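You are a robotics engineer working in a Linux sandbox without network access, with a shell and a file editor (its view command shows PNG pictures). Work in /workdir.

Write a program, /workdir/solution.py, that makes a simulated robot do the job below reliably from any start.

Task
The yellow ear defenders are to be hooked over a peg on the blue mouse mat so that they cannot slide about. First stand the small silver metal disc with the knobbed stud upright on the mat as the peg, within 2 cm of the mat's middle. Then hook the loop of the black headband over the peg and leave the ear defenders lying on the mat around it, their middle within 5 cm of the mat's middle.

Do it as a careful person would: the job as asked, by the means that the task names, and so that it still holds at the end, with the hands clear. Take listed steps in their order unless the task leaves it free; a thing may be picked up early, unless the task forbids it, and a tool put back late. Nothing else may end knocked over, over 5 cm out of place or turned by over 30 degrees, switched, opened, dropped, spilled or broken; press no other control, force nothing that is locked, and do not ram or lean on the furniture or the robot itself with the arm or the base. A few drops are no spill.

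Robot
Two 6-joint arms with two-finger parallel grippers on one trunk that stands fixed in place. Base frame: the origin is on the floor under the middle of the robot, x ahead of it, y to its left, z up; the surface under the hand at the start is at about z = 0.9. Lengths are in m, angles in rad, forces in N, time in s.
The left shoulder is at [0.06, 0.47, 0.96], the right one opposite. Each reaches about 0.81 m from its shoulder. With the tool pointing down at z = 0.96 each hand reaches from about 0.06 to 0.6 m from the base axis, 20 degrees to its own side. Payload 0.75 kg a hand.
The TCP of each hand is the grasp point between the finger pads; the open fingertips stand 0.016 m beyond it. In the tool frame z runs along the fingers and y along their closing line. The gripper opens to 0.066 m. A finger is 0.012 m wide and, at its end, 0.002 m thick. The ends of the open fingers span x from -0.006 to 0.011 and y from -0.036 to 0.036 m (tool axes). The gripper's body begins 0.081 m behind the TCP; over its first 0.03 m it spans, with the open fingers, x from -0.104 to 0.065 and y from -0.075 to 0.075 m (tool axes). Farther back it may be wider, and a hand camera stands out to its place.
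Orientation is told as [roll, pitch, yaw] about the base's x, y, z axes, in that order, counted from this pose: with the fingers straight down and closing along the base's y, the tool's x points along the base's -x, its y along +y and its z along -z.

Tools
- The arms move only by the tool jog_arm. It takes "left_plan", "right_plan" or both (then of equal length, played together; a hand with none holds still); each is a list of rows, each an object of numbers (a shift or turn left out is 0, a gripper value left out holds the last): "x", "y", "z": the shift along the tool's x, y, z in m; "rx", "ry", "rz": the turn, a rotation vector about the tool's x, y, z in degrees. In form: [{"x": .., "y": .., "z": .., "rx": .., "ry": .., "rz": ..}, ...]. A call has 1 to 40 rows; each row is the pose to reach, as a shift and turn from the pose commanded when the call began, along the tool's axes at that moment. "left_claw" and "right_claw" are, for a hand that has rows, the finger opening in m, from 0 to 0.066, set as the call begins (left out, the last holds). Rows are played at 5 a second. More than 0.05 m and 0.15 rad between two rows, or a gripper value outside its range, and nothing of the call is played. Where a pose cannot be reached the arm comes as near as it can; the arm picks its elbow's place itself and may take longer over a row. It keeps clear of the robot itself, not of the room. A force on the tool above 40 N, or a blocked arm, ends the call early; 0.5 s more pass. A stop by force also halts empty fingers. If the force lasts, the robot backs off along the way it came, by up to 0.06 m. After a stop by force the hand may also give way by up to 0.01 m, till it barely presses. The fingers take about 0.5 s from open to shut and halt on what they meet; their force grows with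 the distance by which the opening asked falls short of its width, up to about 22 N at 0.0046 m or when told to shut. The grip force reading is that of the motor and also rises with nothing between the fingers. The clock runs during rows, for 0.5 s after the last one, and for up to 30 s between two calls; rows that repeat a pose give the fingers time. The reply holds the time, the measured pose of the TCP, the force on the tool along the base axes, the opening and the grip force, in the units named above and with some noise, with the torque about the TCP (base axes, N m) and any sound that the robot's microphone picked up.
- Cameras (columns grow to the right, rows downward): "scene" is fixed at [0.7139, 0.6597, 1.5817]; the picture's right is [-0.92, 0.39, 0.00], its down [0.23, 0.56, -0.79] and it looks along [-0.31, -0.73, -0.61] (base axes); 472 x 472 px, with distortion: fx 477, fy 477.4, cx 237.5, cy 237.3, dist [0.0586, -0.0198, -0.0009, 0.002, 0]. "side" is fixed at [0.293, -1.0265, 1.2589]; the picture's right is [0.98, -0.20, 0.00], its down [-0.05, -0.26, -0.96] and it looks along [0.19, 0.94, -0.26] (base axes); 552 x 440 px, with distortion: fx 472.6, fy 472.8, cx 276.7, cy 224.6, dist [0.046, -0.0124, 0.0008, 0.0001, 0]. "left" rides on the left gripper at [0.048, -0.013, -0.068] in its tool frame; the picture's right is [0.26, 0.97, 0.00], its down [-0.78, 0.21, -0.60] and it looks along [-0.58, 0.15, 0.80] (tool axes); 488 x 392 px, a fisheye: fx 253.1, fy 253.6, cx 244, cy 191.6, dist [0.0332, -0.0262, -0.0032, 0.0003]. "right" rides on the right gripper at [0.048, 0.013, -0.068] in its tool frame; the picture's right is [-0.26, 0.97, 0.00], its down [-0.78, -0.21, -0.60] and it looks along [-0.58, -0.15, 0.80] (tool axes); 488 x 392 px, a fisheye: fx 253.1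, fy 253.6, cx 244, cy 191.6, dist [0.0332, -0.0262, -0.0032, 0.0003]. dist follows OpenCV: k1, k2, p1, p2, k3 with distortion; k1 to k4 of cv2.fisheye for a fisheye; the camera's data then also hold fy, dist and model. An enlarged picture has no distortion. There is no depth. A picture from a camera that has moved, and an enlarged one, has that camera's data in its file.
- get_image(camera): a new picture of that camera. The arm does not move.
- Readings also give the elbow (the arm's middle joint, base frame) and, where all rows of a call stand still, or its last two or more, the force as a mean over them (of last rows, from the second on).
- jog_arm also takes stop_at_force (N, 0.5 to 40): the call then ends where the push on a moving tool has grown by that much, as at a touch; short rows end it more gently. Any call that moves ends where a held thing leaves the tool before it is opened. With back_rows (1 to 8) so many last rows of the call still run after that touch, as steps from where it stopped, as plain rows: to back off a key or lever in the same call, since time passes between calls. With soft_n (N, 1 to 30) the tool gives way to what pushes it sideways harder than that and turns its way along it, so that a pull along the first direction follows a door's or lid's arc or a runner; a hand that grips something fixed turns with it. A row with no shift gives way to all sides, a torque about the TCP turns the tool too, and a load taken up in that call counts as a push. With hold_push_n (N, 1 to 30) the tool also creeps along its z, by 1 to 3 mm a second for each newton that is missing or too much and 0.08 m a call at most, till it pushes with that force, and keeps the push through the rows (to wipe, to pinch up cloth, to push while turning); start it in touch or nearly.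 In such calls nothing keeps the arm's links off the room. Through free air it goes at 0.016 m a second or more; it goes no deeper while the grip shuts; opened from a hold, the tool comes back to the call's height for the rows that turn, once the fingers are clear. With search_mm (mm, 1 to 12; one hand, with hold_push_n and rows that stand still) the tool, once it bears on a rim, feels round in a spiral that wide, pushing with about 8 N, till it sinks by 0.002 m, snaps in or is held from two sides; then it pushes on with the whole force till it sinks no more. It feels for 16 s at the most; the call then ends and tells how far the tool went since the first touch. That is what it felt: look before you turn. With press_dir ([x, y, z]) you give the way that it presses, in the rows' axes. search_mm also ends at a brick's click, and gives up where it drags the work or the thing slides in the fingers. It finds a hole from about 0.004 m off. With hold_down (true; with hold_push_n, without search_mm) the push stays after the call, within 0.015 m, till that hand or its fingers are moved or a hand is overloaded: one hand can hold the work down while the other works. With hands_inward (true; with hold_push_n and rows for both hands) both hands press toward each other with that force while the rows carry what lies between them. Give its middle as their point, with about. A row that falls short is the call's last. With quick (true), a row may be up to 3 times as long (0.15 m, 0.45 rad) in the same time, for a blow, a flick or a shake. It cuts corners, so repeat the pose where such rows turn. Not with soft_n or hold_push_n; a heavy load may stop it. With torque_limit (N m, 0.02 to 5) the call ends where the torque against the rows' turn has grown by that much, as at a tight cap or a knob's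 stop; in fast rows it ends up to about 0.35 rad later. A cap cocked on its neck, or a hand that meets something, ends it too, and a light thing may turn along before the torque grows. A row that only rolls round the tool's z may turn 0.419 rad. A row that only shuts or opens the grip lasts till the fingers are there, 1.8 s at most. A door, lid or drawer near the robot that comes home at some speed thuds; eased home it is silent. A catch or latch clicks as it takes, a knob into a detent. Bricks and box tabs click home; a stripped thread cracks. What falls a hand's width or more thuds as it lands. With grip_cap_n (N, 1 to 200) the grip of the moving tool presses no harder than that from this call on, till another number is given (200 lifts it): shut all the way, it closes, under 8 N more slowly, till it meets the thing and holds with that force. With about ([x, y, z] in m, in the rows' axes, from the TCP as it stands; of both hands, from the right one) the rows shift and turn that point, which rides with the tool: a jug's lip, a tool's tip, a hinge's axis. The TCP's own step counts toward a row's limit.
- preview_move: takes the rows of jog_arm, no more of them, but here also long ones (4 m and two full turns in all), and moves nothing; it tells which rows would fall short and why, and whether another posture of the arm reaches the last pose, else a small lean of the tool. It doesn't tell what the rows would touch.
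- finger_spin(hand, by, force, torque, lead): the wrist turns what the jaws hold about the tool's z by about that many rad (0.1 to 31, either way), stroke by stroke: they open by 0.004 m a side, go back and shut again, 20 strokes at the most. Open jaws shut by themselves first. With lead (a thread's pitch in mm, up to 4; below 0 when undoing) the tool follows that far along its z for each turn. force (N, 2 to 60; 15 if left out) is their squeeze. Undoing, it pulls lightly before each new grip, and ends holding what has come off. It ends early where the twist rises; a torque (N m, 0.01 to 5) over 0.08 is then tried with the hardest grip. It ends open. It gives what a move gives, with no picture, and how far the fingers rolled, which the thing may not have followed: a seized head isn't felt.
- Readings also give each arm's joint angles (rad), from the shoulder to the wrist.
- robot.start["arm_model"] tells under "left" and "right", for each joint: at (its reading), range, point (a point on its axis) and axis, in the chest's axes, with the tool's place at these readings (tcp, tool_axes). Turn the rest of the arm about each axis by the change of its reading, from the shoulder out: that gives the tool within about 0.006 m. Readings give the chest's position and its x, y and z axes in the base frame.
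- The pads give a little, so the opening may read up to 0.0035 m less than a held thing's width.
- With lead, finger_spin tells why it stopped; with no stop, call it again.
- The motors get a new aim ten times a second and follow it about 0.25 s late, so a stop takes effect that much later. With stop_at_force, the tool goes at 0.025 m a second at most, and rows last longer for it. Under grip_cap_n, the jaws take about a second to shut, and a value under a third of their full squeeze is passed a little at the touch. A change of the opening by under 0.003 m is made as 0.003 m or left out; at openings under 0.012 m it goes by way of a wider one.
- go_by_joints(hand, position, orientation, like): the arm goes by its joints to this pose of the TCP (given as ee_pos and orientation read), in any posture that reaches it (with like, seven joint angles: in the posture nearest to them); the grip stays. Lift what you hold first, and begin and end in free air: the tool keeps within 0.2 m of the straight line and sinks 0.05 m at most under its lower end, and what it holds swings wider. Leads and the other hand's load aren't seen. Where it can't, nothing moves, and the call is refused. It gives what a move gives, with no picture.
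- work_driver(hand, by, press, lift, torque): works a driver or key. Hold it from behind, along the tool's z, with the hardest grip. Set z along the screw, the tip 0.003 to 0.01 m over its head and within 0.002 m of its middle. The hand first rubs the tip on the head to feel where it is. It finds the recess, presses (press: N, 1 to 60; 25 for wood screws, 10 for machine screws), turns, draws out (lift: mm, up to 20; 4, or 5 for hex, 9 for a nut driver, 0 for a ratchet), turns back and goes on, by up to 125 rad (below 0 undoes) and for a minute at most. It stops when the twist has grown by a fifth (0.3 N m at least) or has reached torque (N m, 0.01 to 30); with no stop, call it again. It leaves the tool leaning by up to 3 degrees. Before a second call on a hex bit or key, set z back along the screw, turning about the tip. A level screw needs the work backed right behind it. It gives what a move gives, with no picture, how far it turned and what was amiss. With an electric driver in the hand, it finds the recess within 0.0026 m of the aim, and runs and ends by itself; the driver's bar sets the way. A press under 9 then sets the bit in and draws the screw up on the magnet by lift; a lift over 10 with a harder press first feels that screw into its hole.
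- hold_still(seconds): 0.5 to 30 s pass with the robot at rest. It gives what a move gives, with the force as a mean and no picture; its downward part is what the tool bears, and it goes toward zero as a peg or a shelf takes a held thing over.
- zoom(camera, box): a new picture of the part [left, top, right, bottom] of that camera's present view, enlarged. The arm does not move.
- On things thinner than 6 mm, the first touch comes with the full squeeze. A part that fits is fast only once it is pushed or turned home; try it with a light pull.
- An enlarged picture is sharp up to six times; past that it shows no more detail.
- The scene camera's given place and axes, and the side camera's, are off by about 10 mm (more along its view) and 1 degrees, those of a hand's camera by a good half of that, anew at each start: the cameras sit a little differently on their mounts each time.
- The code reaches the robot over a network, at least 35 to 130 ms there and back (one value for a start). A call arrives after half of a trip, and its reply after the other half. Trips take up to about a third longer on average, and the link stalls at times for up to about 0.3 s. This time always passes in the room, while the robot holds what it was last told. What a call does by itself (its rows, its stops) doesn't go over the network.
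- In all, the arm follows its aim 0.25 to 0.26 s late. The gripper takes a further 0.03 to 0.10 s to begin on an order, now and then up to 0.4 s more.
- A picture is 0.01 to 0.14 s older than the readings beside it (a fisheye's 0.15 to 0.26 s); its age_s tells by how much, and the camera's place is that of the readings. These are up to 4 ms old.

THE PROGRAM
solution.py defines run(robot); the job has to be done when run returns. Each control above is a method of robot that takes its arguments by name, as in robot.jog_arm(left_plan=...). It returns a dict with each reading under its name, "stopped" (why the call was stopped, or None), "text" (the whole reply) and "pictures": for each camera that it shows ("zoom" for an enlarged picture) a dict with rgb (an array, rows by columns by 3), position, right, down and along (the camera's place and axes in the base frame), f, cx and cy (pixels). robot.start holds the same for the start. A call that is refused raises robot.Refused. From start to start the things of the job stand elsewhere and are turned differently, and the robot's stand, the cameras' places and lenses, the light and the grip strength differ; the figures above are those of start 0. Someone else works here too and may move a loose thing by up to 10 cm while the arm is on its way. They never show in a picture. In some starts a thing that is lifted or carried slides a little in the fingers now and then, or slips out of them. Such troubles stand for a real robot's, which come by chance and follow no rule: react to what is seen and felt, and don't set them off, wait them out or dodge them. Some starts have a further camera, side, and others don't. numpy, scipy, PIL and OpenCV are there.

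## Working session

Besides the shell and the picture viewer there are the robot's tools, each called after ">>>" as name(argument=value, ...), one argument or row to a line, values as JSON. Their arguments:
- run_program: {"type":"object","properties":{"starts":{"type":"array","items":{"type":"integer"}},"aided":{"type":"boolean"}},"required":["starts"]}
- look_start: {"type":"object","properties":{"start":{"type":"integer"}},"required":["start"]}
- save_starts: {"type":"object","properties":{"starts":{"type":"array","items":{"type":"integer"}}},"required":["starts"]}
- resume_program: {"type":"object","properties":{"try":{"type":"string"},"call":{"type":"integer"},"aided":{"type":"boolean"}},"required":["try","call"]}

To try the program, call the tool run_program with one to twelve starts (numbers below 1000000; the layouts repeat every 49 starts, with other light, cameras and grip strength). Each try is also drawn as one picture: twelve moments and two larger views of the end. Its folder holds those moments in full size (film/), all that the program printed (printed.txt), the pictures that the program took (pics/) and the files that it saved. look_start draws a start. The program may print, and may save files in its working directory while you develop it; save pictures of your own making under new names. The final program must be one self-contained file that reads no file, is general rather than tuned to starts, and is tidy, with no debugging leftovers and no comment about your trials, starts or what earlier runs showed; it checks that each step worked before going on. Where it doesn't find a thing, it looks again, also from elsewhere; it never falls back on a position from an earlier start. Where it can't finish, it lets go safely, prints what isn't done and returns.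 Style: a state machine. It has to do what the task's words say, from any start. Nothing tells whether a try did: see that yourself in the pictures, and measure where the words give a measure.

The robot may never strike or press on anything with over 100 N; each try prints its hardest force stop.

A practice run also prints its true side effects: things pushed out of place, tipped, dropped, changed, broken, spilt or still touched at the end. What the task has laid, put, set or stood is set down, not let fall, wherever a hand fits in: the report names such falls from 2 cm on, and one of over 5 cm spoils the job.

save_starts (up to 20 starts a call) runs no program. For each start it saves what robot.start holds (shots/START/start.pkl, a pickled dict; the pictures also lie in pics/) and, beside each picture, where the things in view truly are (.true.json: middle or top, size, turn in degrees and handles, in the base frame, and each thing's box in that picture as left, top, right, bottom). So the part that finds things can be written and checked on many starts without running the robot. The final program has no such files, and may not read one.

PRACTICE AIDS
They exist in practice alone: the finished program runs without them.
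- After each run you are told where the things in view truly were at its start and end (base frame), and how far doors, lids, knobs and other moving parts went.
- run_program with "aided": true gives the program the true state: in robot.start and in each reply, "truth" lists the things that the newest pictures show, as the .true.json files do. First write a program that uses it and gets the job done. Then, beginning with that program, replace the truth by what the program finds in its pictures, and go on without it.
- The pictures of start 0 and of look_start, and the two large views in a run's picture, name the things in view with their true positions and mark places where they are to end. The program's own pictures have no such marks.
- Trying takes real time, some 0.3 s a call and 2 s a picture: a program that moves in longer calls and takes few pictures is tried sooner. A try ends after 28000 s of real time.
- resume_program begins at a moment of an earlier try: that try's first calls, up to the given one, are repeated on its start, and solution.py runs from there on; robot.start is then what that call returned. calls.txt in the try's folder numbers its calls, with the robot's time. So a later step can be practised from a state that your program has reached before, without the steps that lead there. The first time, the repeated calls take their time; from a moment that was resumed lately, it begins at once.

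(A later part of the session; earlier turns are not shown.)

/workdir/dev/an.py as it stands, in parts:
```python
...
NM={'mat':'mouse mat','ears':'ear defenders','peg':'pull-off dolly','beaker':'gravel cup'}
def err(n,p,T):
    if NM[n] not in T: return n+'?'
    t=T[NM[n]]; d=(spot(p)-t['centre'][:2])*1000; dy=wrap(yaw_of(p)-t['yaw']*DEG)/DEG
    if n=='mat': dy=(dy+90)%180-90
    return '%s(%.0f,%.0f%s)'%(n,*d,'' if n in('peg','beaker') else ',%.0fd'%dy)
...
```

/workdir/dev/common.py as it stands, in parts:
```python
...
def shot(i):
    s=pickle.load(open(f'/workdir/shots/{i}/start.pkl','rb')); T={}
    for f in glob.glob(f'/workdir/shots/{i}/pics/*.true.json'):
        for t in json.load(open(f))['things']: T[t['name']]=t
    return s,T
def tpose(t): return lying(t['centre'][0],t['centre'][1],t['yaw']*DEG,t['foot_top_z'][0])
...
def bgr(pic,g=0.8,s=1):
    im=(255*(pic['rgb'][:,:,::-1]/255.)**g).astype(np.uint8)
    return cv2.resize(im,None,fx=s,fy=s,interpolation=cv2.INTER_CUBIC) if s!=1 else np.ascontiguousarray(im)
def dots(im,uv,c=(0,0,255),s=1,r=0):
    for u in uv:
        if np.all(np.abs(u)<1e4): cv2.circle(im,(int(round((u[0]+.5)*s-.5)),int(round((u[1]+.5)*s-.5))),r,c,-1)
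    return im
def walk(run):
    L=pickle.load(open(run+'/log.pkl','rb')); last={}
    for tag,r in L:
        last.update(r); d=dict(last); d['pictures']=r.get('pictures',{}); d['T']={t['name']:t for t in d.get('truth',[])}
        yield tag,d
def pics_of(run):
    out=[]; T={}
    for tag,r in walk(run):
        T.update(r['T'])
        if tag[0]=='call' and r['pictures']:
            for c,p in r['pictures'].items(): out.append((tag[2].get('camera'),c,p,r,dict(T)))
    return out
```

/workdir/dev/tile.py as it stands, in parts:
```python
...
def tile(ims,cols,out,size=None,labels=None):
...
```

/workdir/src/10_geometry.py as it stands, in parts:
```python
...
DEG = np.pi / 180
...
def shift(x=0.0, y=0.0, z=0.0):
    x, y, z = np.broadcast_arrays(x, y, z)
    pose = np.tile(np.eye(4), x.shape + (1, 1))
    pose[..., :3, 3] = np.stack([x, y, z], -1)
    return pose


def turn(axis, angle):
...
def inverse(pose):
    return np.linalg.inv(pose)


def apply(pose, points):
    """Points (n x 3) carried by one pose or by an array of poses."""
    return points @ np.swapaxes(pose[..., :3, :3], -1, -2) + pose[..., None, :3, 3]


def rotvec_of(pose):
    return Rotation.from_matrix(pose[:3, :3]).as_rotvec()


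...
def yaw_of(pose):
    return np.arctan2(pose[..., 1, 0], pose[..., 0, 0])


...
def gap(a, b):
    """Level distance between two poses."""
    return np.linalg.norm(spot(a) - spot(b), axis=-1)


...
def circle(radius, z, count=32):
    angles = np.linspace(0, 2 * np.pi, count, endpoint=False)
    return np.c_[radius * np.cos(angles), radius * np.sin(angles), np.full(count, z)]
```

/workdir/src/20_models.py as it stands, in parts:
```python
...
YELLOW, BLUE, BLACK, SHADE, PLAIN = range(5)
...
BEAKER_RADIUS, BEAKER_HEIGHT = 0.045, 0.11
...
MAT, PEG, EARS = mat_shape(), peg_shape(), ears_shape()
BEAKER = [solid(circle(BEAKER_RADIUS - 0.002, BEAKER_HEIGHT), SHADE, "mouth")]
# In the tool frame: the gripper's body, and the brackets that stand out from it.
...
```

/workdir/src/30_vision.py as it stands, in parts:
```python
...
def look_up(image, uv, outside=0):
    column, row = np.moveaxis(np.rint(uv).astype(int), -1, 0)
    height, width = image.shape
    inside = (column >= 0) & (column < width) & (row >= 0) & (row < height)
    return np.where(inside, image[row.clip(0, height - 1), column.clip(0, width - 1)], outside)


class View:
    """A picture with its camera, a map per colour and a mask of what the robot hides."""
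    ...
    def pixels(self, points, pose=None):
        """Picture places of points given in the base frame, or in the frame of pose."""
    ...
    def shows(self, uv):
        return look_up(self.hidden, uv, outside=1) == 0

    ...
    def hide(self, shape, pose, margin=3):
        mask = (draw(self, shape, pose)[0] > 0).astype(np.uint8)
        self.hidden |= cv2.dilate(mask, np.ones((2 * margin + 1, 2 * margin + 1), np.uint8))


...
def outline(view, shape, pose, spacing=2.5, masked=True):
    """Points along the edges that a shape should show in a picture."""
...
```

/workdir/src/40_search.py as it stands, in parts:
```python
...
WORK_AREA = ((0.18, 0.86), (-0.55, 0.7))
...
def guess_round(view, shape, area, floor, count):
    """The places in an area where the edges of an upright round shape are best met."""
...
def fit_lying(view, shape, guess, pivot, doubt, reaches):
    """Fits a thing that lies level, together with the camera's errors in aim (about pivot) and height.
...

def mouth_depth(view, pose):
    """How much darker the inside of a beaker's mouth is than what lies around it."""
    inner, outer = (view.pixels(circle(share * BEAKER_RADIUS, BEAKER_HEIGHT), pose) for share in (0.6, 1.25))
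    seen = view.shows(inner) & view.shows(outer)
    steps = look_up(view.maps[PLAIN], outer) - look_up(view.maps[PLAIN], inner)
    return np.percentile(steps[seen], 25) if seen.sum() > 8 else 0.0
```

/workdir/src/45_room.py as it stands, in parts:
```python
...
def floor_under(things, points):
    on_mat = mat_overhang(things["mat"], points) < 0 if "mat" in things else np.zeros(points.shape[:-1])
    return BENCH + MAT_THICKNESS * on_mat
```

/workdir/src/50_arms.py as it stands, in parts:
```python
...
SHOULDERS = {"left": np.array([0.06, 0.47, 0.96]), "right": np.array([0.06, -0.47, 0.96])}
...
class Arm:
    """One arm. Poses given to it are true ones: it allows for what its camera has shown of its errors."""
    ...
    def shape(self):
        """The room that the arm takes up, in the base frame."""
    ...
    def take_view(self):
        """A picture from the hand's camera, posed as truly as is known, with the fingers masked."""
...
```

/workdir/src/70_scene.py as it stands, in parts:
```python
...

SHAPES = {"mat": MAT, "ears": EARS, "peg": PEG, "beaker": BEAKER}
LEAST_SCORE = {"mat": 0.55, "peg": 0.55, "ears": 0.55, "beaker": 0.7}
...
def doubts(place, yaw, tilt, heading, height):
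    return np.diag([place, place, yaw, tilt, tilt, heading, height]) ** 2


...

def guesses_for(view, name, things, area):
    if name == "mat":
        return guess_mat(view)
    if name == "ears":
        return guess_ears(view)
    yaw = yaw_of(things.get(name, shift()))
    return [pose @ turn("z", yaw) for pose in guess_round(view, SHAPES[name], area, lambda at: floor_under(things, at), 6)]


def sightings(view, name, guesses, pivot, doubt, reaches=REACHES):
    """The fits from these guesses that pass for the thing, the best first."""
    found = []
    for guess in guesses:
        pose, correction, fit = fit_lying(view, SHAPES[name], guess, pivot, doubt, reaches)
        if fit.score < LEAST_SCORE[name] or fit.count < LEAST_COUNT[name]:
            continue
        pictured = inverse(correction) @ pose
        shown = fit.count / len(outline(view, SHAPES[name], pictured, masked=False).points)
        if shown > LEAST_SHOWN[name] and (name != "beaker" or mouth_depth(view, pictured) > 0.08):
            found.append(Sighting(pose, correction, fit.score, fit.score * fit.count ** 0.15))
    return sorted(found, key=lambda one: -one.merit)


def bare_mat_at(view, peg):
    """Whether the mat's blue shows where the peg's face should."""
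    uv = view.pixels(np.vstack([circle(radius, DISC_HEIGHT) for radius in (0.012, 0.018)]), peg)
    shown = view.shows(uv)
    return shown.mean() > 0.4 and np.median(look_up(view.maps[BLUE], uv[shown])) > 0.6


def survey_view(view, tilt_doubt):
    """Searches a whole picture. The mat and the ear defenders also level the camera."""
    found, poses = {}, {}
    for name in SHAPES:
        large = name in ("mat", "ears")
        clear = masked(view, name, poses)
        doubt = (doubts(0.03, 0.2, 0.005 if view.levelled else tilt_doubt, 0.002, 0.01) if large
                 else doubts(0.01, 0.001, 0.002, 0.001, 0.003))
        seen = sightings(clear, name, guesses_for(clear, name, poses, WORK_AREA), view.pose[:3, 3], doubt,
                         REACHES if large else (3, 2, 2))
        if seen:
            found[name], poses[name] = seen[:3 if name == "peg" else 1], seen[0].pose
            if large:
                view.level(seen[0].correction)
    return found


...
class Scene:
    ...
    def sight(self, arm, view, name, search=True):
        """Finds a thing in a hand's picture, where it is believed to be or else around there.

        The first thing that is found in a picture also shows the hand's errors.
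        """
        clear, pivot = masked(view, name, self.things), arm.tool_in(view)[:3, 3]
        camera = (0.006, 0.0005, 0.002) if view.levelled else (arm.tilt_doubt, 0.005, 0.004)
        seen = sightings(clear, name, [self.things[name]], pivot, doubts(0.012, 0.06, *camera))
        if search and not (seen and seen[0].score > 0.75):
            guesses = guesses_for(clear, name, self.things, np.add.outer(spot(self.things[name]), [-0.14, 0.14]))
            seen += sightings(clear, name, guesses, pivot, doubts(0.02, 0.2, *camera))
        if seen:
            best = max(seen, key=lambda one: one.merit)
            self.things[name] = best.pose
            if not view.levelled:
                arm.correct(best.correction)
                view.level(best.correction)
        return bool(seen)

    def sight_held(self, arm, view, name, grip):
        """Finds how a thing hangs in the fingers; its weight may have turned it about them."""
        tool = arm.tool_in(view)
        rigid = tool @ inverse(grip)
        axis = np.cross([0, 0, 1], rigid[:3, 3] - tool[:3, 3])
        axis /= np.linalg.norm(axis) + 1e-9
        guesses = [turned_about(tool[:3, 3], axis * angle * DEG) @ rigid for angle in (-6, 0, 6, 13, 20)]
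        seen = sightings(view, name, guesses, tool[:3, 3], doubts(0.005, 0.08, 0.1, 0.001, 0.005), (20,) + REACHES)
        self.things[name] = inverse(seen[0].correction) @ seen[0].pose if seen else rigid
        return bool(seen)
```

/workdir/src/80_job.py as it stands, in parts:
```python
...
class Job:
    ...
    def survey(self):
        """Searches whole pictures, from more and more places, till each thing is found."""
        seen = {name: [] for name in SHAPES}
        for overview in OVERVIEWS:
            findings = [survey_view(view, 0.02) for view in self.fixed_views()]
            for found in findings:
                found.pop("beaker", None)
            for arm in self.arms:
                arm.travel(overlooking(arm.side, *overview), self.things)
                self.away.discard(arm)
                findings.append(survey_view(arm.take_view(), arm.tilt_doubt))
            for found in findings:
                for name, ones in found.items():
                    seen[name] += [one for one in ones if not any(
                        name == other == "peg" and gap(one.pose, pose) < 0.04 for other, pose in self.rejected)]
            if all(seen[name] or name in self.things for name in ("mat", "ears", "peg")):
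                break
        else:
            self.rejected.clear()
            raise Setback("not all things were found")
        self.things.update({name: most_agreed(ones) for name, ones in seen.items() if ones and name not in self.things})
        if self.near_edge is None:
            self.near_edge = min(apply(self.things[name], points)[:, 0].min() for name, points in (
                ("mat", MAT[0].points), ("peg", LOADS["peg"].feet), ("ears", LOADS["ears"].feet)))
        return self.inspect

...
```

>>> run_program(
  starts=[3,4,5,8,14,27,28,34,36,38],
  aided=true,
)

```text
start 3: the program ran to its end; ended at 15 s after 9 calls; force stops 0; side effects: none; picture: runs/012_start3/film.png
truly, at the start (base frame, m): pull-off dolly middle [0.261, 0.202, 0.922], turned -140.0 degrees; mouse mat middle [0.378, -0.056, 0.902], turned -11.0 degrees; ear defenders middle [0.476, 0.328, 0.941], turned 93.0 degrees; gravel cup middle [0.45, 0.553, 0.955], turned 0.0 degrees; analyser bench front third drawer middle [0.419, -0.14, 0.768], slid to 0.0 (shut 0.0, open 0.38); analyser bench front second drawer middle [0.419, 0.54, 0.768], slid to 0.0 (shut 0.0, open 0.38)
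truly, at the end (base frame, m): pull-off dolly middle [0.261, 0.202, 0.922], turned -140.0 degrees; mouse mat middle [0.378, -0.056, 0.902], turned -11.0 degrees; ear defenders middle [0.476, 0.328, 0.941], turned 93.0 degrees; computer mouse middle [0.55, -0.45, 0.919], turned -90.0 degrees; gravel cup middle [0.45, 0.553, 0.955], turned 0.0 degrees
truly, parts that move: analyser bench front third drawer slides from 0 (shut) to 380 (open) mm: 0 at the start, 0 to 0 on the way, 0 at the end; analyser bench front second drawer slides from 0 (shut) to 380 (open) mm: 0 at the start, 0 to 0 on the way, 0 at the end

start 4: the program ran to its end; ended at 15 s after 9 calls; force stops 0; side effects: none; picture: runs/012_start4/film.png
truly, at the start (base frame, m): pull-off dolly middle [0.31, -0.04, 0.922], turned -57.0 degrees; mouse mat middle [0.534, -0.229, 0.902], turned -159.0 degrees; ear defenders middle [0.358, 0.203, 0.941], turned 15.0 degrees; analyser bench front third drawer middle [0.469, -0.19, 0.768], slid to 0.0 (shut 0.0, open 0.38)
truly, at the end (base frame, m): pull-off dolly middle [0.31, -0.04, 0.922], turned -57.0 degrees; mouse mat middle [0.534, -0.229, 0.902], turned -159.0 degrees; ear defenders middle [0.358, 0.203, 0.941], turned 15.0 degrees; computer mouse middle [0.6, -0.5, 0.919], turned -90.0 degrees; gravel cup middle [0.5, 0.431, 0.955], turned 0.0 degrees
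truly, parts that move: analyser bench front third drawer slides from 0 (shut) to 380 (open) mm: 0 at the start, 0 to 0 on the way, 0 at the end

start 5: the program ran to its end; ended at 15 s after 9 calls; force stops 0; side effects: none; picture: runs/012_start5/film.png
truly, at the start (base frame, m): pull-off dolly middle [0.359, 0.022, 0.922], turned 169.0 degrees; mouse mat middle [0.619, -0.153, 0.902], turned -174.0 degrees; ear defenders middle [0.652, 0.259, 0.941], turned 6.0 degrees; analyser bench front third drawer middle [0.419, -0.09, 0.768], slid to 0.0 (shut 0.0, open 0.38)
truly, at the end (base frame, m): pull-off dolly middle [0.359, 0.022, 0.922], turned 169.0 degrees; mouse mat middle [0.619, -0.153, 0.902], turned -174.0 degrees; ear defenders middle [0.652, 0.259, 0.941], turned 6.0 degrees; computer mouse middle [0.55, -0.4, 0.919], turned -90.0 degrees
truly, parts that move: analyser bench front third drawer slides from 0 (shut) to 380 (open) mm: 0 at the start, 0 to 0 on the way, 0 at the end

start 8: the program ran to its end; ended at 15 s after 9 calls; force stops 0; side effects: none; picture: runs/012_start8/film.png
truly, at the start (base frame, m): pull-off dolly middle [0.461, 0.128, 0.922], turned -132.0 degrees; mouse mat middle [0.633, -0.159, 0.902], turned 54.0 degrees; ear defenders middle [0.679, 0.28, 0.941], turned -16.0 degrees; ink pad middle [0.56, 0.75, 0.908], turned -90.0 degrees; rubber stamp middle [0.52, 0.9, 0.939], turned -90.0 degrees; gravel cup middle [0.6, 0.501, 0.955], turned 0.0 degrees; analyser bench front second drawer middle [0.569, 0.54, 0.768], slid to 0.0 (shut 0.0, open 0.38)
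truly, at the end (base frame, m): pull-off dolly middle [0.461, 0.128, 0.922], turned -132.0 degrees; mouse mat middle [0.633, -0.159, 0.902], turned 54.0 degrees; ear defenders middle [0.679, 0.28, 0.941], turned -16.0 degrees; computer mouse middle [0.7, -0.45, 0.919], turned -90.0 degrees
truly, parts that move: analyser bench front second drawer slides from 0 (shut) to 380 (open) mm: 0 at the start, 0 to 0 on the way, 0 at the end

start 14: the program ran to its end; ended at 15 s after 9 calls; force stops 0; side effects: none; picture: runs/012_start14/film.png
truly, at the start (base frame, m): pull-off dolly middle [0.297, 0.083, 0.922], turned -132.0 degrees; mouse mat middle [0.468, 0.004, 0.902], turned -88.0 degrees; ear defenders middle [0.568, 0.298, 0.941], turned -22.0 degrees; computer mouse middle [0.55, -0.2, 0.919], turned -90.0 degrees; analyser bench front third drawer middle [0.419, 0.11, 0.768], slid to 0.0 (shut 0.0, open 0.38); gravel cup middle [0.45, 0.536, 0.955], turned 0.0 degrees
truly, at the end (base frame, m): pull-off dolly middle [0.297, 0.083, 0.922], turned -132.0 degrees; mouse mat middle [0.468, 0.004, 0.902], turned -88.0 degrees; ear defenders middle [0.568, 0.298, 0.941], turned -22.0 degrees; computer mouse middle [0.55, -0.2, 0.919], turned -90.0 degrees; gravel cup middle [0.45, 0.536, 0.955], turned 0.0 degrees; particle analyser start button middle [0.799, -0.474, 1.19], slid to -0.0 (shut 0.0, open 0.004)
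truly, parts that move: analyser bench front third drawer slides from 0 (shut) to 380 (open) mm: 0 at the start, 0 to 0 on the way, 0 at the end; analyser bench front fourth drawer slides from 0 (shut) to 380 (open) mm: 0 at the start, 0 to 0 on the way, 0 at the end; particle analyser start button slides from 0 (shut) to 4 (open) mm: -0 at the start, -0 to -0 on the way, -0 at the end

start 27: the program ran to its end; ended at 15 s after 9 calls; force stops 0; side effects: none; picture: runs/012_start27/film.png
truly, at the start (base frame, m): pull-off dolly middle [0.352, -0.015, 0.922], turned 64.0 degrees; mouse mat middle [0.574, -0.176, 0.902], turned 98.0 degrees; ear defenders middle [0.49, 0.208, 0.941], turned -131.0 degrees; analyser bench front third drawer middle [0.469, -0.19, 0.768], slid to 0.0 (shut 0.0, open 0.38)
truly, at the end (base frame, m): pull-off dolly middle [0.352, -0.015, 0.922], turned 64.0 degrees; mouse mat middle [0.574, -0.176, 0.902], turned 98.0 degrees; ear defenders middle [0.49, 0.208, 0.941], turned -131.0 degrees; computer mouse middle [0.6, -0.5, 0.919], turned -90.0 degrees; gravel cup middle [0.5, 0.454, 0.955], turned 0.0 degrees
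truly, parts that move: analyser bench front third drawer slides from 0 (shut) to 380 (open) mm: 0 at the start, 0 to 0 on the way, 0 at the end

start 28: the program ran to its end; ended at 14 s after 9 calls; force stops 0; side effects: none; picture: runs/012_start28/film.png
truly, at the start (base frame, m): pull-off dolly middle [0.422, -0.105, 0.922], turned 18.0 degrees; mouse mat middle [0.697, -0.24, 0.902], turned 72.0 degrees; ear defenders middle [0.548, 0.101, 0.941], turned 128.0 degrees; analyser bench front third drawer middle [0.419, -0.29, 0.768], slid to 0.0 (shut 0.0, open 0.38); gravel cup middle [0.624, 0.27, 0.955], turned 0.0 degrees
truly, at the end (base frame, m): pull-off dolly middle [0.422, -0.105, 0.922], turned 18.0 degrees; mouse mat middle [0.697, -0.24, 0.902], turned 72.0 degrees; ear defenders middle [0.548, 0.101, 0.941], turned 128.0 degrees; computer mouse middle [0.55, -0.6, 0.919], turned -90.0 degrees; gravel cup middle [0.624, 0.27, 0.955], turned 0.0 degrees; analyser bench front third drawer middle [0.419, -0.29, 0.768], slid to 0.0 (shut 0.0, open 0.38)
truly, parts that move: analyser bench front third drawer slides from 0 (shut) to 380 (open) mm: 0 at the start, 0 to 0 on the way, 0 at the end

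start 34: the program ran to its end; ended at 15 s after 9 calls; force stops 0; side effects: none; picture: runs/012_start34/film.png
truly, at the start (base frame, m): pull-off dolly middle [0.483, 0.069, 0.922], turned -54.0 degrees; mouse mat middle [0.643, -0.152, 0.902], turned -176.0 degrees; ear defenders middle [0.616, 0.186, 0.941], turned -93.0 degrees; analyser bench front third drawer middle [0.419, -0.09, 0.768], slid to 0.0 (shut 0.0, open 0.38); computer mouse middle [0.55, -0.4, 0.919], turned -90.0 degrees
truly, at the end (base frame, m): pull-off dolly middle [0.483, 0.069, 0.922], turned -54.0 degrees; mouse mat middle [0.643, -0.152, 0.902], turned -176.0 degrees; ear defenders middle [0.616, 0.186, 0.941], turned -93.0 degrees; computer mouse middle [0.55, -0.4, 0.919], turned -90.0 degrees
truly, parts that move: analyser bench front third drawer slides from 0 (shut) to 380 (open) mm: 0 at the start, 0 to 0 on the way, 0 at the end

start 36: the program ran to its end; ended at 15 s after 9 calls; force stops 0; side effects: none; picture: runs/012_start36/film.png
truly, at the start (base frame, m): pull-off dolly middle [0.272, -0.03, 0.922], turned -133.0 degrees; mouse mat middle [0.56, -0.127, 0.902], turned -164.0 degrees; ear defenders middle [0.475, 0.301, 0.941], turned -14.0 degrees; analyser bench front third drawer middle [0.419, -0.14, 0.768], slid to 0.0 (shut 0.0, open 0.38)
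truly, at the end (base frame, m): pull-off dolly middle [0.272, -0.03, 0.922], turned -133.0 degrees; mouse mat middle [0.56, -0.127, 0.902], turned -164.0 degrees; ear defenders middle [0.475, 0.301, 0.941], turned -14.0 degrees; computer mouse middle [0.55, -0.45, 0.919], turned -90.0 degrees; gravel cup middle [0.45, 0.507, 0.955], turned 0.0 degrees
truly, parts that move: analyser bench front third drawer slides from 0 (shut) to 380 (open) mm: 0 at the start, 0 to 0 on the way, 0 at the end

start 38: the program ran to its end; ended at 15 s after 9 calls; force stops 0; side effects: none; picture: runs/012_start38/film.png
truly, at the start (base frame, m): pull-off dolly middle [0.463, 0.062, 0.922], turned 85.0 degrees; mouse mat middle [0.601, -0.217, 0.902], turned 48.0 degrees; ear defenders middle [0.632, 0.198, 0.941], turned 96.0 degrees; ink pad middle [0.41, 0.75, 0.908], turned -90.0 degrees; rubber stamp middle [0.37, 0.9, 0.939], turned -90.0 degrees; analyser bench front third drawer middle [0.419, -0.14, 0.768], slid to 0.0 (shut 0.0, open 0.38); computer mouse middle [0.55, -0.45, 0.919], turned -90.0 degrees; gravel cup middle [0.622, 0.42, 0.955], turned 0.0 degrees; index card middle [0.35, 1.1, 0.901], turned -86.0 degrees
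truly, at the end (base frame, m): pull-off dolly middle [0.463, 0.062, 0.922], turned 85.0 degrees; mouse mat middle [0.601, -0.217, 0.902], turned 48.0 degrees; ear defenders middle [0.632, 0.198, 0.941], turned 96.0 degrees; computer mouse middle [0.55, -0.45, 0.919], turned -90.0 degrees; gravel cup middle [0.622, 0.42, 0.955], turned 0.0 degrees
truly, parts that move: analyser bench front third drawer slides from 0 (shut) to 380 (open) mm: 0 at the start, 0 to 0 on the way, 0 at the end
```

```bash
cd /workdir; cat > dev/t_bk.py <<'E'
from an import *
ims=[];lab=[]
for run in sys.argv[1:]:
    P=pics_of(run); T=P[-1][4]; line=run[-7:]
    for k,(cam,c,p,r,_) in enumerate([q for q in P if q[1]=='left'][:4]):
        a=Arm(None,r,'left'); a.call=lambda *x,**k:{'pictures':{'left':p}}
        v=a.take_view(); f=survey_view(v,0.07); im=bgr(p)
        line+=' | '+(err('beaker',f['beaker'][0].pose,T)[6:]+'%.2f d%.2f'%(f['beaker'][0].score,mouth_depth(v,f['beaker'][0].pose)) if 'beaker' in f else '--')+(' L' if v.levelled else '')
        for n,o in f.items(): dots(im,v.pixels(outline(v,SHAPES[n],o[0].pose).points,o[0].pose),(0,255,0))
        if k<3: ims.append(im[:260]); lab.append(run[-7:])
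    print(line)
tile(ims,6,'pics/t.png',(300,160),labels=lab)
E
cd dev; python3 t_bk.py $(cd ..; ls -d runs/012*)
```

```text
start14 | (-8,6)0.86 d0.32 L | -- L | (4,4)0.93 d0.41 L | -- L
start27 | (10,2)0.89 d0.27 L | -- | (8,1)0.92 d0.35 L | -- L
start28 | (-5,-34)1.00 d0.31 L | -- | -- | (9,-33)0.96 d0.28 L
_start3 | -- L | -- | (12,-3)0.88 d0.33 L | (33,-834)0.78 d0.23 L
start34 | (2,2)0.84 d0.28 L | (17,28)0.75 d0.41 L | (15,6)0.91 d0.25 L | -- L
start36 | (13,-7)0.83 d0.34 L | -- | (2,-8)0.95 d0.34 L | (13,-797)0.78 d0.19 L
start38 | (15,3)0.75 d0.27 L | -- L | -- L | -- L
_start4 | -- L | -- | (6,-15)0.87 d0.30 | (16,-7)0.80 d0.31 L
_start5 | (-4,20)0.71 d0.21 L | -- L | (19,23)0.82 d0.28 L | (-13,26)0.96 d0.32 L
_start8 | -- L | (10,-4)0.80 d0.36 L | (15,-7)0.84 d0.36 L | (15,-8)0.76 d0.30 L
```

View /workdir/pics/t.png

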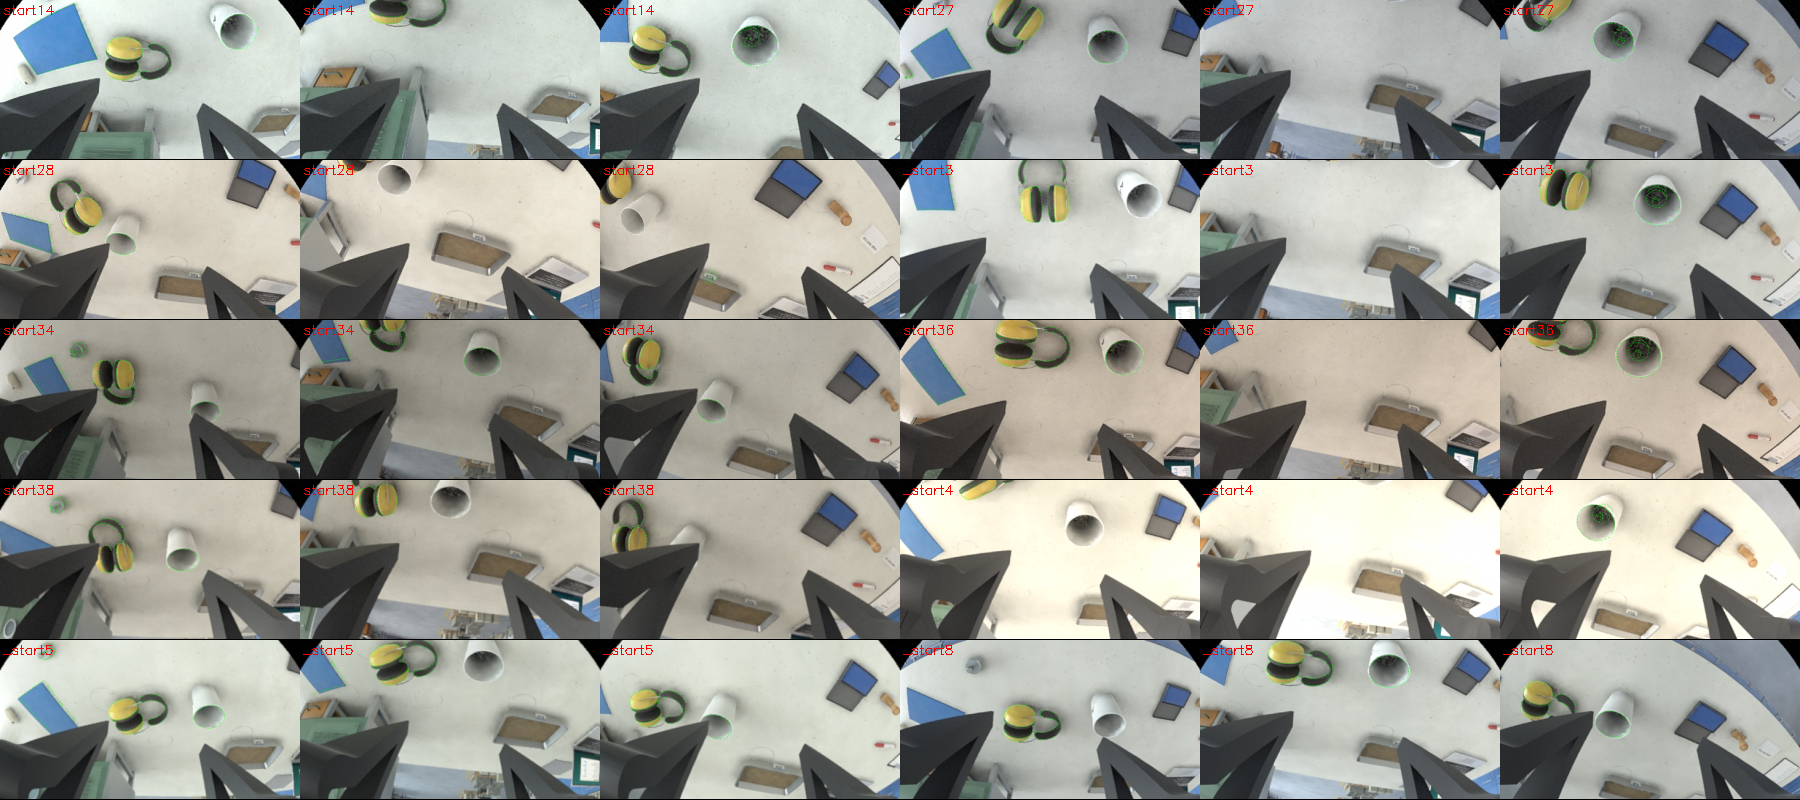

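```bash
cd /workdir; cat > dev/t_bk2.py <<'E'
from an import *
ims=[];lab=[]
for run,k in (('3',0),('4',0),('5',1),('38',1),('8',0),('28',1),('28',2),('38',0),('14',0),('27',2),('34',2),('5',2)):
    P=pics_of('runs/012_start'+run); T=P[-1][4]
    cam,c,p,r,_=[q for q in P if q[1]=='left'][k]
    a=Arm(None,r,'left'); a.call=lambda *x,**k:{'pictures':{'left':p}}
    v=a.take_view(); f=survey_view(v,0.07); tp=tpose(T['gravel cup'])
    G=guess_round(v,BEAKER,WORK_AREA,lambda at:floor_under({},at),12); d=[gap(g,tp) for g in G]; j=int(np.argmin(d))
    line='%s/%d rank %d d%.0f'%(run,k,j,d[j]*1000)
    for dz,re in((0.003,(3,2,2)),(0.02,(5,4,3,2,2))):
        pose,cor,fit=fit_lying(v,BEAKER,G[j],v.pose[:3,3],doubts(0.01,0.001,0.002,0.001,dz),re); q=inverse(cor)@pose
        line+=' | %.2f n%d dep%.2f dz%.0f'%(fit.score,fit.count,mouth_depth(v,q),fit.values[6]*1000)
    print(line); uv=v.pixels(outline(v,BEAKER,q).points,q); c0=uv.mean(0).astype(int); im=bgr(p,1.5,3); dots(im,uv,s=3)
    im=cv2.copyMakeBorder(im,200,200,200,200,0); ims.append(im[c0[1]*3+200-190:c0[1]*3+200+130,c0[0]*3+40:c0[0]*3+360]); lab.append(run)
tile(ims,4,'pics/t.png',labels=lab)
E
cd dev; python3 t_bk2.py
```

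```text
3/0 rank 0 d16 | 0.69 n70 dep0.26 dz1 | 0.69 n69 dep0.28 dz3
4/0 rank 0 d20 | 0.61 n72 dep0.31 dz1 | 0.82 n70 dep0.35 dz12
5/1 rank 0 d6 | 0.61 n72 dep0.26 dz1 | 0.88 n70 dep0.30 dz10
38/1 rank 0 d13 | 0.64 n72 dep0.29 dz1 | 0.82 n71 dep0.32 dz10
8/0 rank 0 d15 | 0.70 n50 dep0.35 dz0 | 0.78 n49 dep0.36 dz3
28/1 rank 0 d20 | 0.49 n67 dep0.23 dz0 | 0.99 n64 dep0.25 dz17
28/2 rank 0 d43 | 0.65 n52 dep0.23 dz0 | 1.00 n50 dep0.25 dz12
38/0 rank 0 d15 | 0.75 n55 dep0.28 dz1 | 0.81 n54 dep0.28 dz4
14/0 rank 0 d9 | 0.86 n72 dep0.32 dz2 | 0.85 n72 dep0.33 dz4
27/2 rank 0 d6 | 0.92 n80 dep0.37 dz5 | 0.94 n78 dep0.39 dz10
34/2 rank 0 d15 | 0.91 n46 dep0.25 dz1 | 0.91 n46 dep0.25 dz2
5/2 rank 0 d28 | 0.82 n42 dep0.28 dz1 | 0.81 n41 dep0.28 dz2
```

View /workdir/pics/t.png

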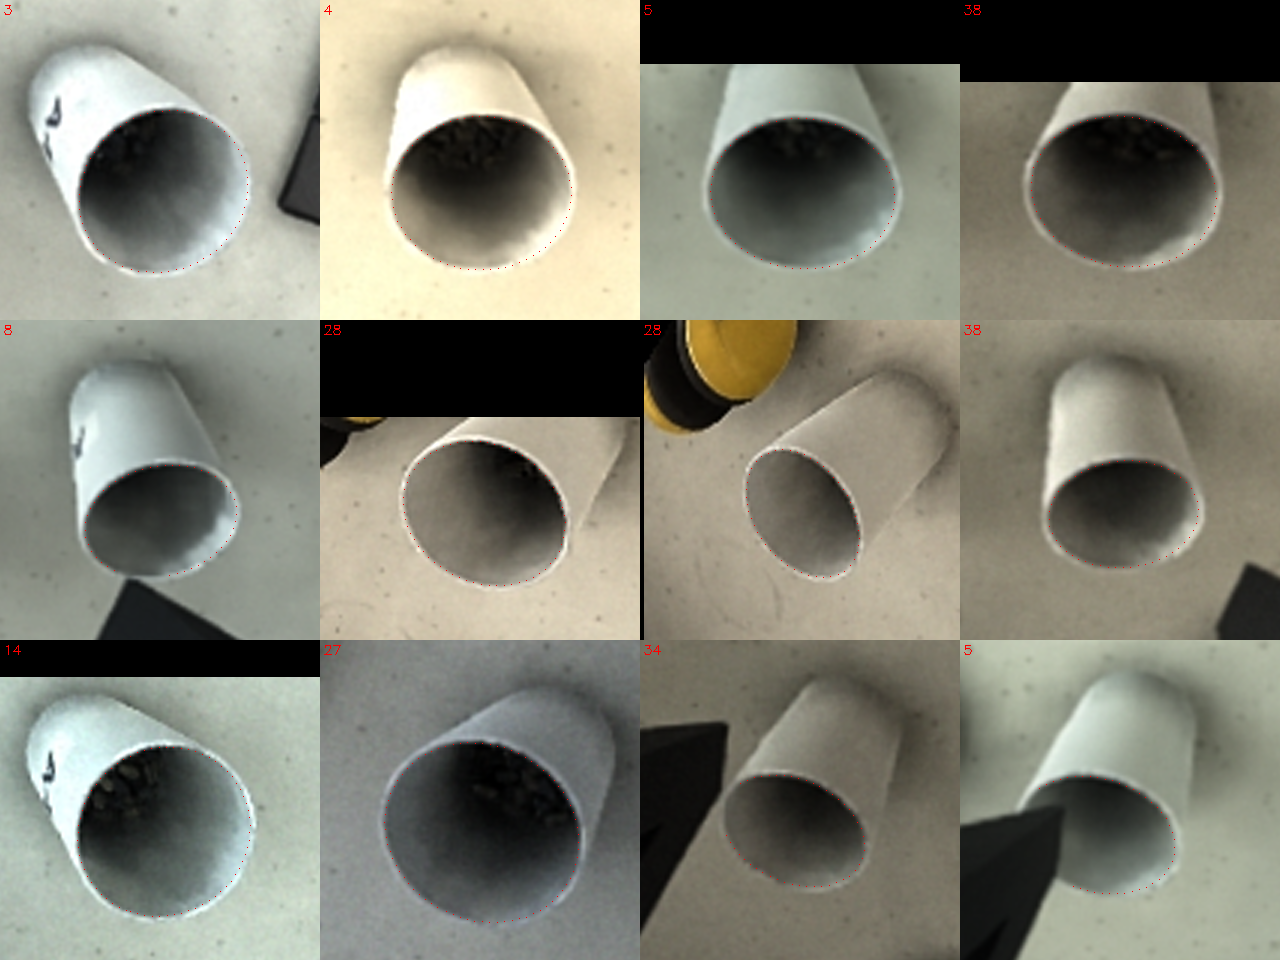

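```bash
cd /workdir; python3 - <<'E'
p='src/20_models.py'; s=open(p).read()
s=s.replace("circle(BEAKER_RADIUS - 0.002, BEAKER_HEIGHT)","circle(BEAKER_RADIUS - 0.003, BEAKER_HEIGHT)")
open(p,'w').write(s)
p='src/40_search.py'; s=open(p).read()
a=s.index('\n\n\n\n\ndef mouth_depth')
s=s[:a]+'''


def looks_into(view, beaker):
    """Whether the camera looks steeply into a mouth there that is darker than what lies around it."""
    x, y, z = view.pose[:3, 3] - beaker[:3, 3] - [0, 0, BEAKER_HEIGHT]
    inner, outer = (view.pixels(circle(share * BEAKER_RADIUS, BEAKER_HEIGHT), beaker) for share in (0.6, 1.25))
    seen = view.shows(inner) & view.shows(outer)
    steps = look_up(view.maps[PLAIN], outer) - look_up(view.maps[PLAIN], inner)
    return np.hypot(x, y) < 1.5 * z and seen.sum() > 8 and np.percentile(steps[seen], 25) > 0.15
'''
open(p,'w').write(s)
p='src/70_scene.py'; s=open(p).read()
a=s.index('SHAPES ='); b=s.index('def guesses_for(')
s=s[:a]+'''# For each thing: its shape, what may hide it, and the least score, number and share of edges for a sighting.
Kind = namedtuple("Kind", "shape hidden_by score count shown")
KINDS = {"mat": Kind(MAT, ("ears", "peg"), 0.55, 40, 0.15),
         "ears": Kind(EARS, (), 0.55, 50, 0.25),
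         "beaker": Kind(BEAKER, ("ears",), 0.62, 35, 0.5),
         "peg": Kind(PEG, ("ears", "beaker"), 0.55, 24, 0.5)}
REACHES = (14, 10, 7, 5, 4, 3, 3)
Sighting = namedtuple("Sighting", "pose correction score merit")


def doubts(name, place, yaw, tilt, heading, height):
    """The covariance for fit_lying. Round things keep their yaw; the beaker's mouth gives its own distance."""
    yaw = yaw if name in ("mat", "ears") else 1e-5
    height = 0.015 if name == "beaker" else height
    return np.diag([place, place, yaw, tilt, tilt, heading, height]) ** 2


def masked(view, name, things):
    """The view with the things blanked that may stand in front of the named one."""
    view = copy.copy(view)
    view.hidden = view.hidden.copy()
    for other in things.keys() & KINDS[name].hidden_by:
        view.hide(KINDS[other].shape, things[other], 2)
    return view


'''+s[b:]
s=s.replace('''    yaw = yaw_of(things.get(name, shift()))
    return [pose @ turn("z", yaw) for pose in guess_round(view, SHAPES[name], area, lambda at: floor_under(things, at), 6)]''','''    places = guess_round(view, KINDS[name].shape, area, lambda at: floor_under(things, at), 6)
    return [place @ turn("z", yaw_of(things.get(name, place))) for place in places]''')
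a=s.index('    found = []\n    for guess in guesses:'); b=s.index('def bare_mat_at(')
s=s[:a]+'''    kind, found = KINDS[name], []
    for guess in guesses:
        pose, correction, fit = fit_lying(view, kind.shape, guess, pivot, doubt, reaches)
        if fit.score < kind.score or fit.count < kind.count:
            continue
        pictured = inverse(correction) @ pose
        shown = fit.count / len(outline(view, kind.shape, pictured, masked=False).points)
        if shown > kind.shown and (name != "beaker" or looks_into(view, pictured)):
            found.append(Sighting(pose, correction, fit.score, fit.score * fit.count ** 0.15))
    return sorted(found, key=lambda one: -one.merit)


'''+s[b:]
s=s.replace("for name in SHAPES:","for name in KINDS:")
s=s.replace("doubts(0.03, 0.2, 0.005","doubts(name, 0.03, 0.2, 0.005").replace("else doubts(0.01, 0.001,","else doubts(name, 0.01, 0.0,").replace("doubts(0.012,","doubts(name, 0.012,").replace("doubts(0.02, 0.2","doubts(name, 0.02, 0.2").replace("doubts(0.005, 0.08","doubts(name, 0.005, 0.08")
s=s.replace("REACHES if large else (3, 2, 2))","REACHES if large else (4, 3, 2, 2))")
open(p,'w').write(s)
p='src/80_job.py'; s=open(p).read()
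s=s.replace("for name in SHAPES}","for name in KINDS}")
open(p,'w').write(s)
p='dev/common.py'; s=open(p).read()
s+="SHAPES={k:v.shape for k,v in KINDS.items()}\n"
open(p,'w').write(s)
p='dev/t_bk.py'; s=open(p).read()
s=s.replace("'%.2f d%.2f'%(f['beaker'][0].score,mouth_depth(v,f['beaker'][0].pose))","'%.2f'%f['beaker'][0].score")
open(p,'w').write(s)
E
cat > dev/t_sv.py <<'E'
from an import *
for i in range(int(sys.argv[1]),int(sys.argv[2])):
    s,T=shot(i); arms=[Arm(None,s,h) for h in SHOULDERS]; line='%2d'%i
    for c in ('scene','side'):
        if c not in s['pictures']: continue
        v=View(s['pictures'][c])
        for a in arms: v.hide(a.shape(),shift())
        f=survey_view(v,0.02); line+=' |'+c[:2]
        for n in KINDS:
            if n not in f: line+=' '+n[0]+'-'+('' if n!='beaker' or NM[n] in T else '?'); continue
            d=gap(f[n][0].pose,tpose(T[NM[n]])) if NM[n] in T else -1
            line+=' %s%.0f/%.2f%s'%(n[0],d*1000,f[n][0].score,'!!' if d>0.06 else '')
    print(line,flush=True)
E
cd dev; export OMP_NUM_THREADS=1; (python3 t_sv.py 0 40 > /tmp/a.txt & python3 t_bk.py $(cd ..; ls -d runs/012*) > /tmp/b.txt; wait); cat /tmp/a.txt /tmp/b.txt
```

```text
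 0 |sc m13/0.96 e17/0.93 b-1000/1.00 p19/0.96 |si m24/0.96 e- b-? p31/0.91
 1 |sc m18/0.83 e17/0.98 b15/0.89 p18/0.89 |si m18/0.99 e18/0.87 b- p14/0.84
 2 |sc m5/0.96 e7/0.96 b- p9/0.87 |si m21/0.92 e20/0.74 b- p28/0.93
 3 |sc m7/0.98 e8/0.93 b- p10/0.83 |si m23/0.98 e8/0.68 b- p14/0.93
 4 |sc m- e16/0.84 b-? p11/0.88 |si m18/0.97 e2/0.81 b-? p7/0.86
 5 |sc m30/1.00 e40/0.89 b-? p34/0.80 |si m24/1.00 e14/0.79 b-? p18/0.83
 6 |sc m16/1.00 e25/0.99 b- p24/0.86 |si m24/0.98 e12/0.81 b- p13/0.86
 7 |sc m4/0.99 e15/1.00 b- p11/0.88 |si m32/1.00 e14/0.84 b- p25/0.94
 8 |sc m24/0.99 e18/0.97 b13/0.89 p17/0.91 |si m36/0.89 e23/0.67 b- p30/0.81
 9 |sc m18/0.93 e16/0.96 b7/1.00 p21/0.87 |si m10/1.00 e14/0.94 b- p8/0.89
10 |sc m16/0.98 e17/0.94 b13/1.00 p26/0.84 |si m29/0.64 e28/0.90 b- p46/0.85
11 |sc m14/0.93 e20/0.97 b- p20/0.85 |si m28/0.96 e- b- p26/0.96
12 |sc m16/1.00 e27/0.95 b- p24/0.85 |si m- e12/0.83 b- p14/0.93
13 |sc m21/0.84 e30/0.88 b20/1.00 p34/0.88 |si m9/0.97 e14/0.98 b- p15/0.92
14 |sc m3/1.00 e7/0.95 b- p- |si m- e18/0.75 b- p32/0.85
15 |sc m16/0.97 e18/0.94 b12/1.00 p22/0.95 |si m- e14/0.87 b- p8/0.94
16 |sc m18/0.93 e19/0.96 b- p21/0.88 |si m12/1.00 e9/0.94 b- p6/0.94
17 |sc m13/1.00 e20/0.97 b-? p21/0.93 |si m29/1.00 e14/0.79 b-? p20/0.85
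18 |sc m12/1.00 e15/0.95 b- p18/0.88 |si m9/1.00 e16/0.85 b- p9/0.84
19 |sc m16/0.97 e15/0.91 b10/1.00 p19/0.91 |si m31/0.83 e32/0.91 b- p47/0.86
20 |sc m12/1.00 e18/0.98 b- p15/0.82 |si m21/0.99 e26/0.93 b- p22/0.95
21 |sc m11/0.96 e6/0.92 b8/0.99 p9/0.96 |si m28/0.83 e29/0.89 b- p42/0.91
22 |sc m9/0.99 e8/0.84 b- p10/0.95 |si m25/0.96 e33/0.92 b- p29/0.88
23 |sc m8/1.00 e12/0.95 b- p12/0.88 |si m17/1.00 e8/0.72 b- p6/0.90
24 |sc m25/0.94 e29/0.74 b23/0.98 p- |si m23/0.96 e27/0.86 b- p17/0.92
25 |sc m37/0.99 e40/0.98 b38/0.96 p43/0.86 |si m13/0.95 e9/0.81 b- p9/0.82
26 |sc m35/0.98 e24/0.80 b10/1.00 p35/0.85 |si m39/0.93 e27/0.91 b- p39/0.71
27 |sc m20/1.00 e12/0.96 b-1000/1.00 p17/0.90 |si m12/1.00 e23/0.97 b-? p18/0.98
28 |sc m13/0.95 e9/0.80 b- p13/0.86 |si m5/0.99 e13/0.91 b- p9/0.86
29 |sc m10/1.00 e11/0.96 b- p9/0.95 |si m34/0.94 e27/0.85 b- p41/0.71
30 |sc m13/1.00 e12/0.96 b- p12/0.96 |si m23/0.70 e26/0.79 b- p27/0.85
31 |sc m32/1.00 e37/0.93 b33/1.00 p- |si m21/0.99 e12/0.85 b- p17/0.85
32 |sc m28/0.88 e26/0.96 b- p34/0.83 |si m15/0.97 e13/0.98 b- p6/0.70
33 |sc m11/1.00 e10/0.93 b10/0.88 p11/0.88 |si m23/0.90 e23/0.94 b- p13/0.88
34 |sc m31/0.99 e22/0.98 b-? p- |si m28/0.98 e15/0.81 b-? p19/0.78
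35 |sc m19/1.00 e27/0.98 b- p26/0.77 |si m22/0.76 e10/0.87 b- p517/0.57!!
36 |sc m4/1.00 e1/0.99 b-? p8/0.82 |si m32/0.97 e17/0.83 b-? p26/0.86
37 |sc m10/0.97 e8/0.94 b- p3/0.78 |si m- e19/0.79 b- p30/0.79
38 |sc m10/0.99 e18/0.95 b- p17/0.79 |si m43/0.95 e16/0.77 b- p22/0.95
39 |sc m8/1.00 e10/0.98 b- p396/0.79!! |si m- e6/0.95 b- p7/0.91
start14 | (-10,4)0.85 L | -- L | (1,3)0.95 L | -- L
start27 | (7,1)0.89 L | -- | (6,1)0.94 L | -- L
start28 | (-9,-32)0.93 L | (-15,-7)0.99 | (-30,-30)1.00 | (6,-33)0.96 L
_start3 | (14,-6)0.70 L | -- | (10,-4)0.89 L | -- L
start34 | -- L | (12,26)0.74 L | (10,6)0.91 L | (1,5)0.74 L
start36 | (11,-9)0.85 L | -- | (0,-8)0.95 L | -- L
start38 | (13,1)0.81 L | (5,-13)0.81 L | -- L | -- L
_start4 | (3,-19)0.83 L | -- | (2,-13)0.88 | (15,-9)0.79 L
_start5 | (-5,19)0.82 L | (-3,4)0.88 L | (15,23)0.82 L | -- L
_start8 | (12,-10)0.77 L | (7,-5)0.80 L | (9,-7)0.84 L | (14,-10)0.76 L
```

```bash
cd /workdir; cat > dev/t_hang.py <<'E'
from an import *
for run in sys.argv[1:]:
    line=None
    for tag,r in walk(run):
        if tag[0]=='state' and tag[1]=='pick_up':
            if line: print(line)
            g=tag[4][1]; line=None
            if tag[2]=='ears': line='%s %s phi%4.0f ln%3.0f tw%3.0f'%(run[5:],tag[4][0][0],np.degrees(np.arctan2(g[0,3],g[1,3]-0.037)),np.degrees(np.arcsin(g[2,0])),np.degrees(np.arcsin(abs(g[2,1]))))
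        if tag[0]=='held' and line:
            tool=tag[5]@inverse(tag[6]); h=g@inverse(tool)@tag[4]; rv=rotvec_of(h)/DEG; d=(apply(h,g[None,:3,3])[0]-g[:3,3])*1000
            line+=' | '+('p%3.0f r%3.0f y%3.0f d(%2.0f %2.0f %3.0f)'%(*rv,*d) if tag[3] else 'unseen')
    if line: print(line)
E
cd dev; python3 t_hang.py $(cd ..; ls -d runs/010* runs/011*)
```

```text
010_start0 l phi  19 ln-11 tw 21 | p -0 r  1 y  0 d( 0 -1   0) | p -0 r  1 y  0 d( 0 -1   0)
010_start0 r phi   3 ln -0 tw 22 | p -4 r -1 y  2 d(-1  1   2) | p -4 r -0 y  1 d(-1  1   2) | p -4 r -0 y  1 d(-1  1   3)
010_start1 r phi  -3 ln  0 tw 22 | p -2 r  1 y -5 d( 1 -1   1) | p -2 r  2 y -6 d( 2 -2   1) | p -2 r  1 y -5 d( 1 -0   1)
010_start1 r phi   1 ln-11 tw 22 | p -1 r  0 y  0 d(-1 -0   0) | p -5 r -0 y  2 d(-1 -0  -1) | p -5 r -0 y  1 d(-2  0  -0)
010_start1 r phi   3 ln -0 tw 22 | p -1 r  1 y  0 d(-1 -0  -0) | p -1 r  1 y  0 d(-1 -0  -0) | p -2 r  0 y  0 d(-1 -0  -0)
010_start3 l phi  -1 ln-11 tw 22 | p -2 r -1 y -8 d( 2 -2  -6) | p -7 r -2 y -8 d( 3 -2  -7) | p -7 r -2 y -8 d( 3 -3  -7)
011_start10 r phi  41 ln-32 tw 17 | p  1 r  9 y -3 d( 3 -1  -1) | p  1 r  8 y -4 d( 2 -2  -2) | p  2 r  9 y -4 d( 3 -1  -1)
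011_start2 r phi -21 ln-32 tw 21 | p -2 r -8 y -1 d(-3  1  -1) | p -2 r -8 y -0 d(-3  0  -1) | p -2 r -8 y -0 d(-3  0  -1)
011_start4 l phi   3 ln -0 tw 10 | p  8 r  0 y -4 d( 2 -0   5) | p 13 r -1 y -2 d( 3 -2   1)
011_start4 r phi -17 ln -0 tw 21 | p -2 r -5 y  3 d(-3 -0   1)
011_start4 r phi -17 ln -0 tw 21 | p -3 r -5 y  2 d(-2 -0  -0) | p -3 r -4 y  2 d(-3 -0   0) | p -1 r -7 y  5 d(-4 -1   0)
011_start5 l phi -19 ln-11 tw 21 | p -7 r -6 y  5 d(-3 -0  -2) | p -7 r -6 y  5 d(-3 -1  -2)
011_start5 r phi -40 ln-22 tw 17 | p -1 r -6 y  2 d(-2  0  -1) | p  0 r -8 y  2 d(-3 -1  -1) | p  2 r-11 y  3 d(-2 -2  -3)
011_start6 l phi  -3 ln  0 tw 10 | p  3 r  1 y -2 d(-1  1   2) | p  4 r  1 y -2 d(-0  1   2)
011_start6 r phi   3 ln -0 tw 22 | p -4 r  0 y  1 d(-0  1   1) | p -5 r  0 y  0 d(-1 -0  -0) | p -5 r  0 y  0 d(-1  1   0)
011_start7 r phi   5 ln 21 tw 22 | p -3 r  0 y  4 d(-1  0  -0) | p -4 r  0 y  4 d(-1  0  -0) | p -4 r  0 y  4 d(-0  0  -0)
011_start8 l phi -20 ln-21 tw 21 | p -7 r -7 y  3 d(-6 -1   1) | unseen
011_start8 r phi -41 ln-32 tw 17 | p -3 r -5 y -1 d(-2  1  -2) | p -3 r -4 y  0 d(-3  0  -2) | p -3 r -5 y -0 d(-2  0  -2)
011_start9 l phi  22 ln -0 tw  9 | p  4 r -1 y  1 d( 2  1   2) | p  5 r  2 y  1 d( 3  0   1)
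011_start9 r phi -19 ln-11 tw 21 | p  6 r  0 y  2 d( 0 -4 -13) | p 14 r -3 y  9 d(-1 -6 -16) | p 15 r -3 y 10 d(-1 -7 -16)
```

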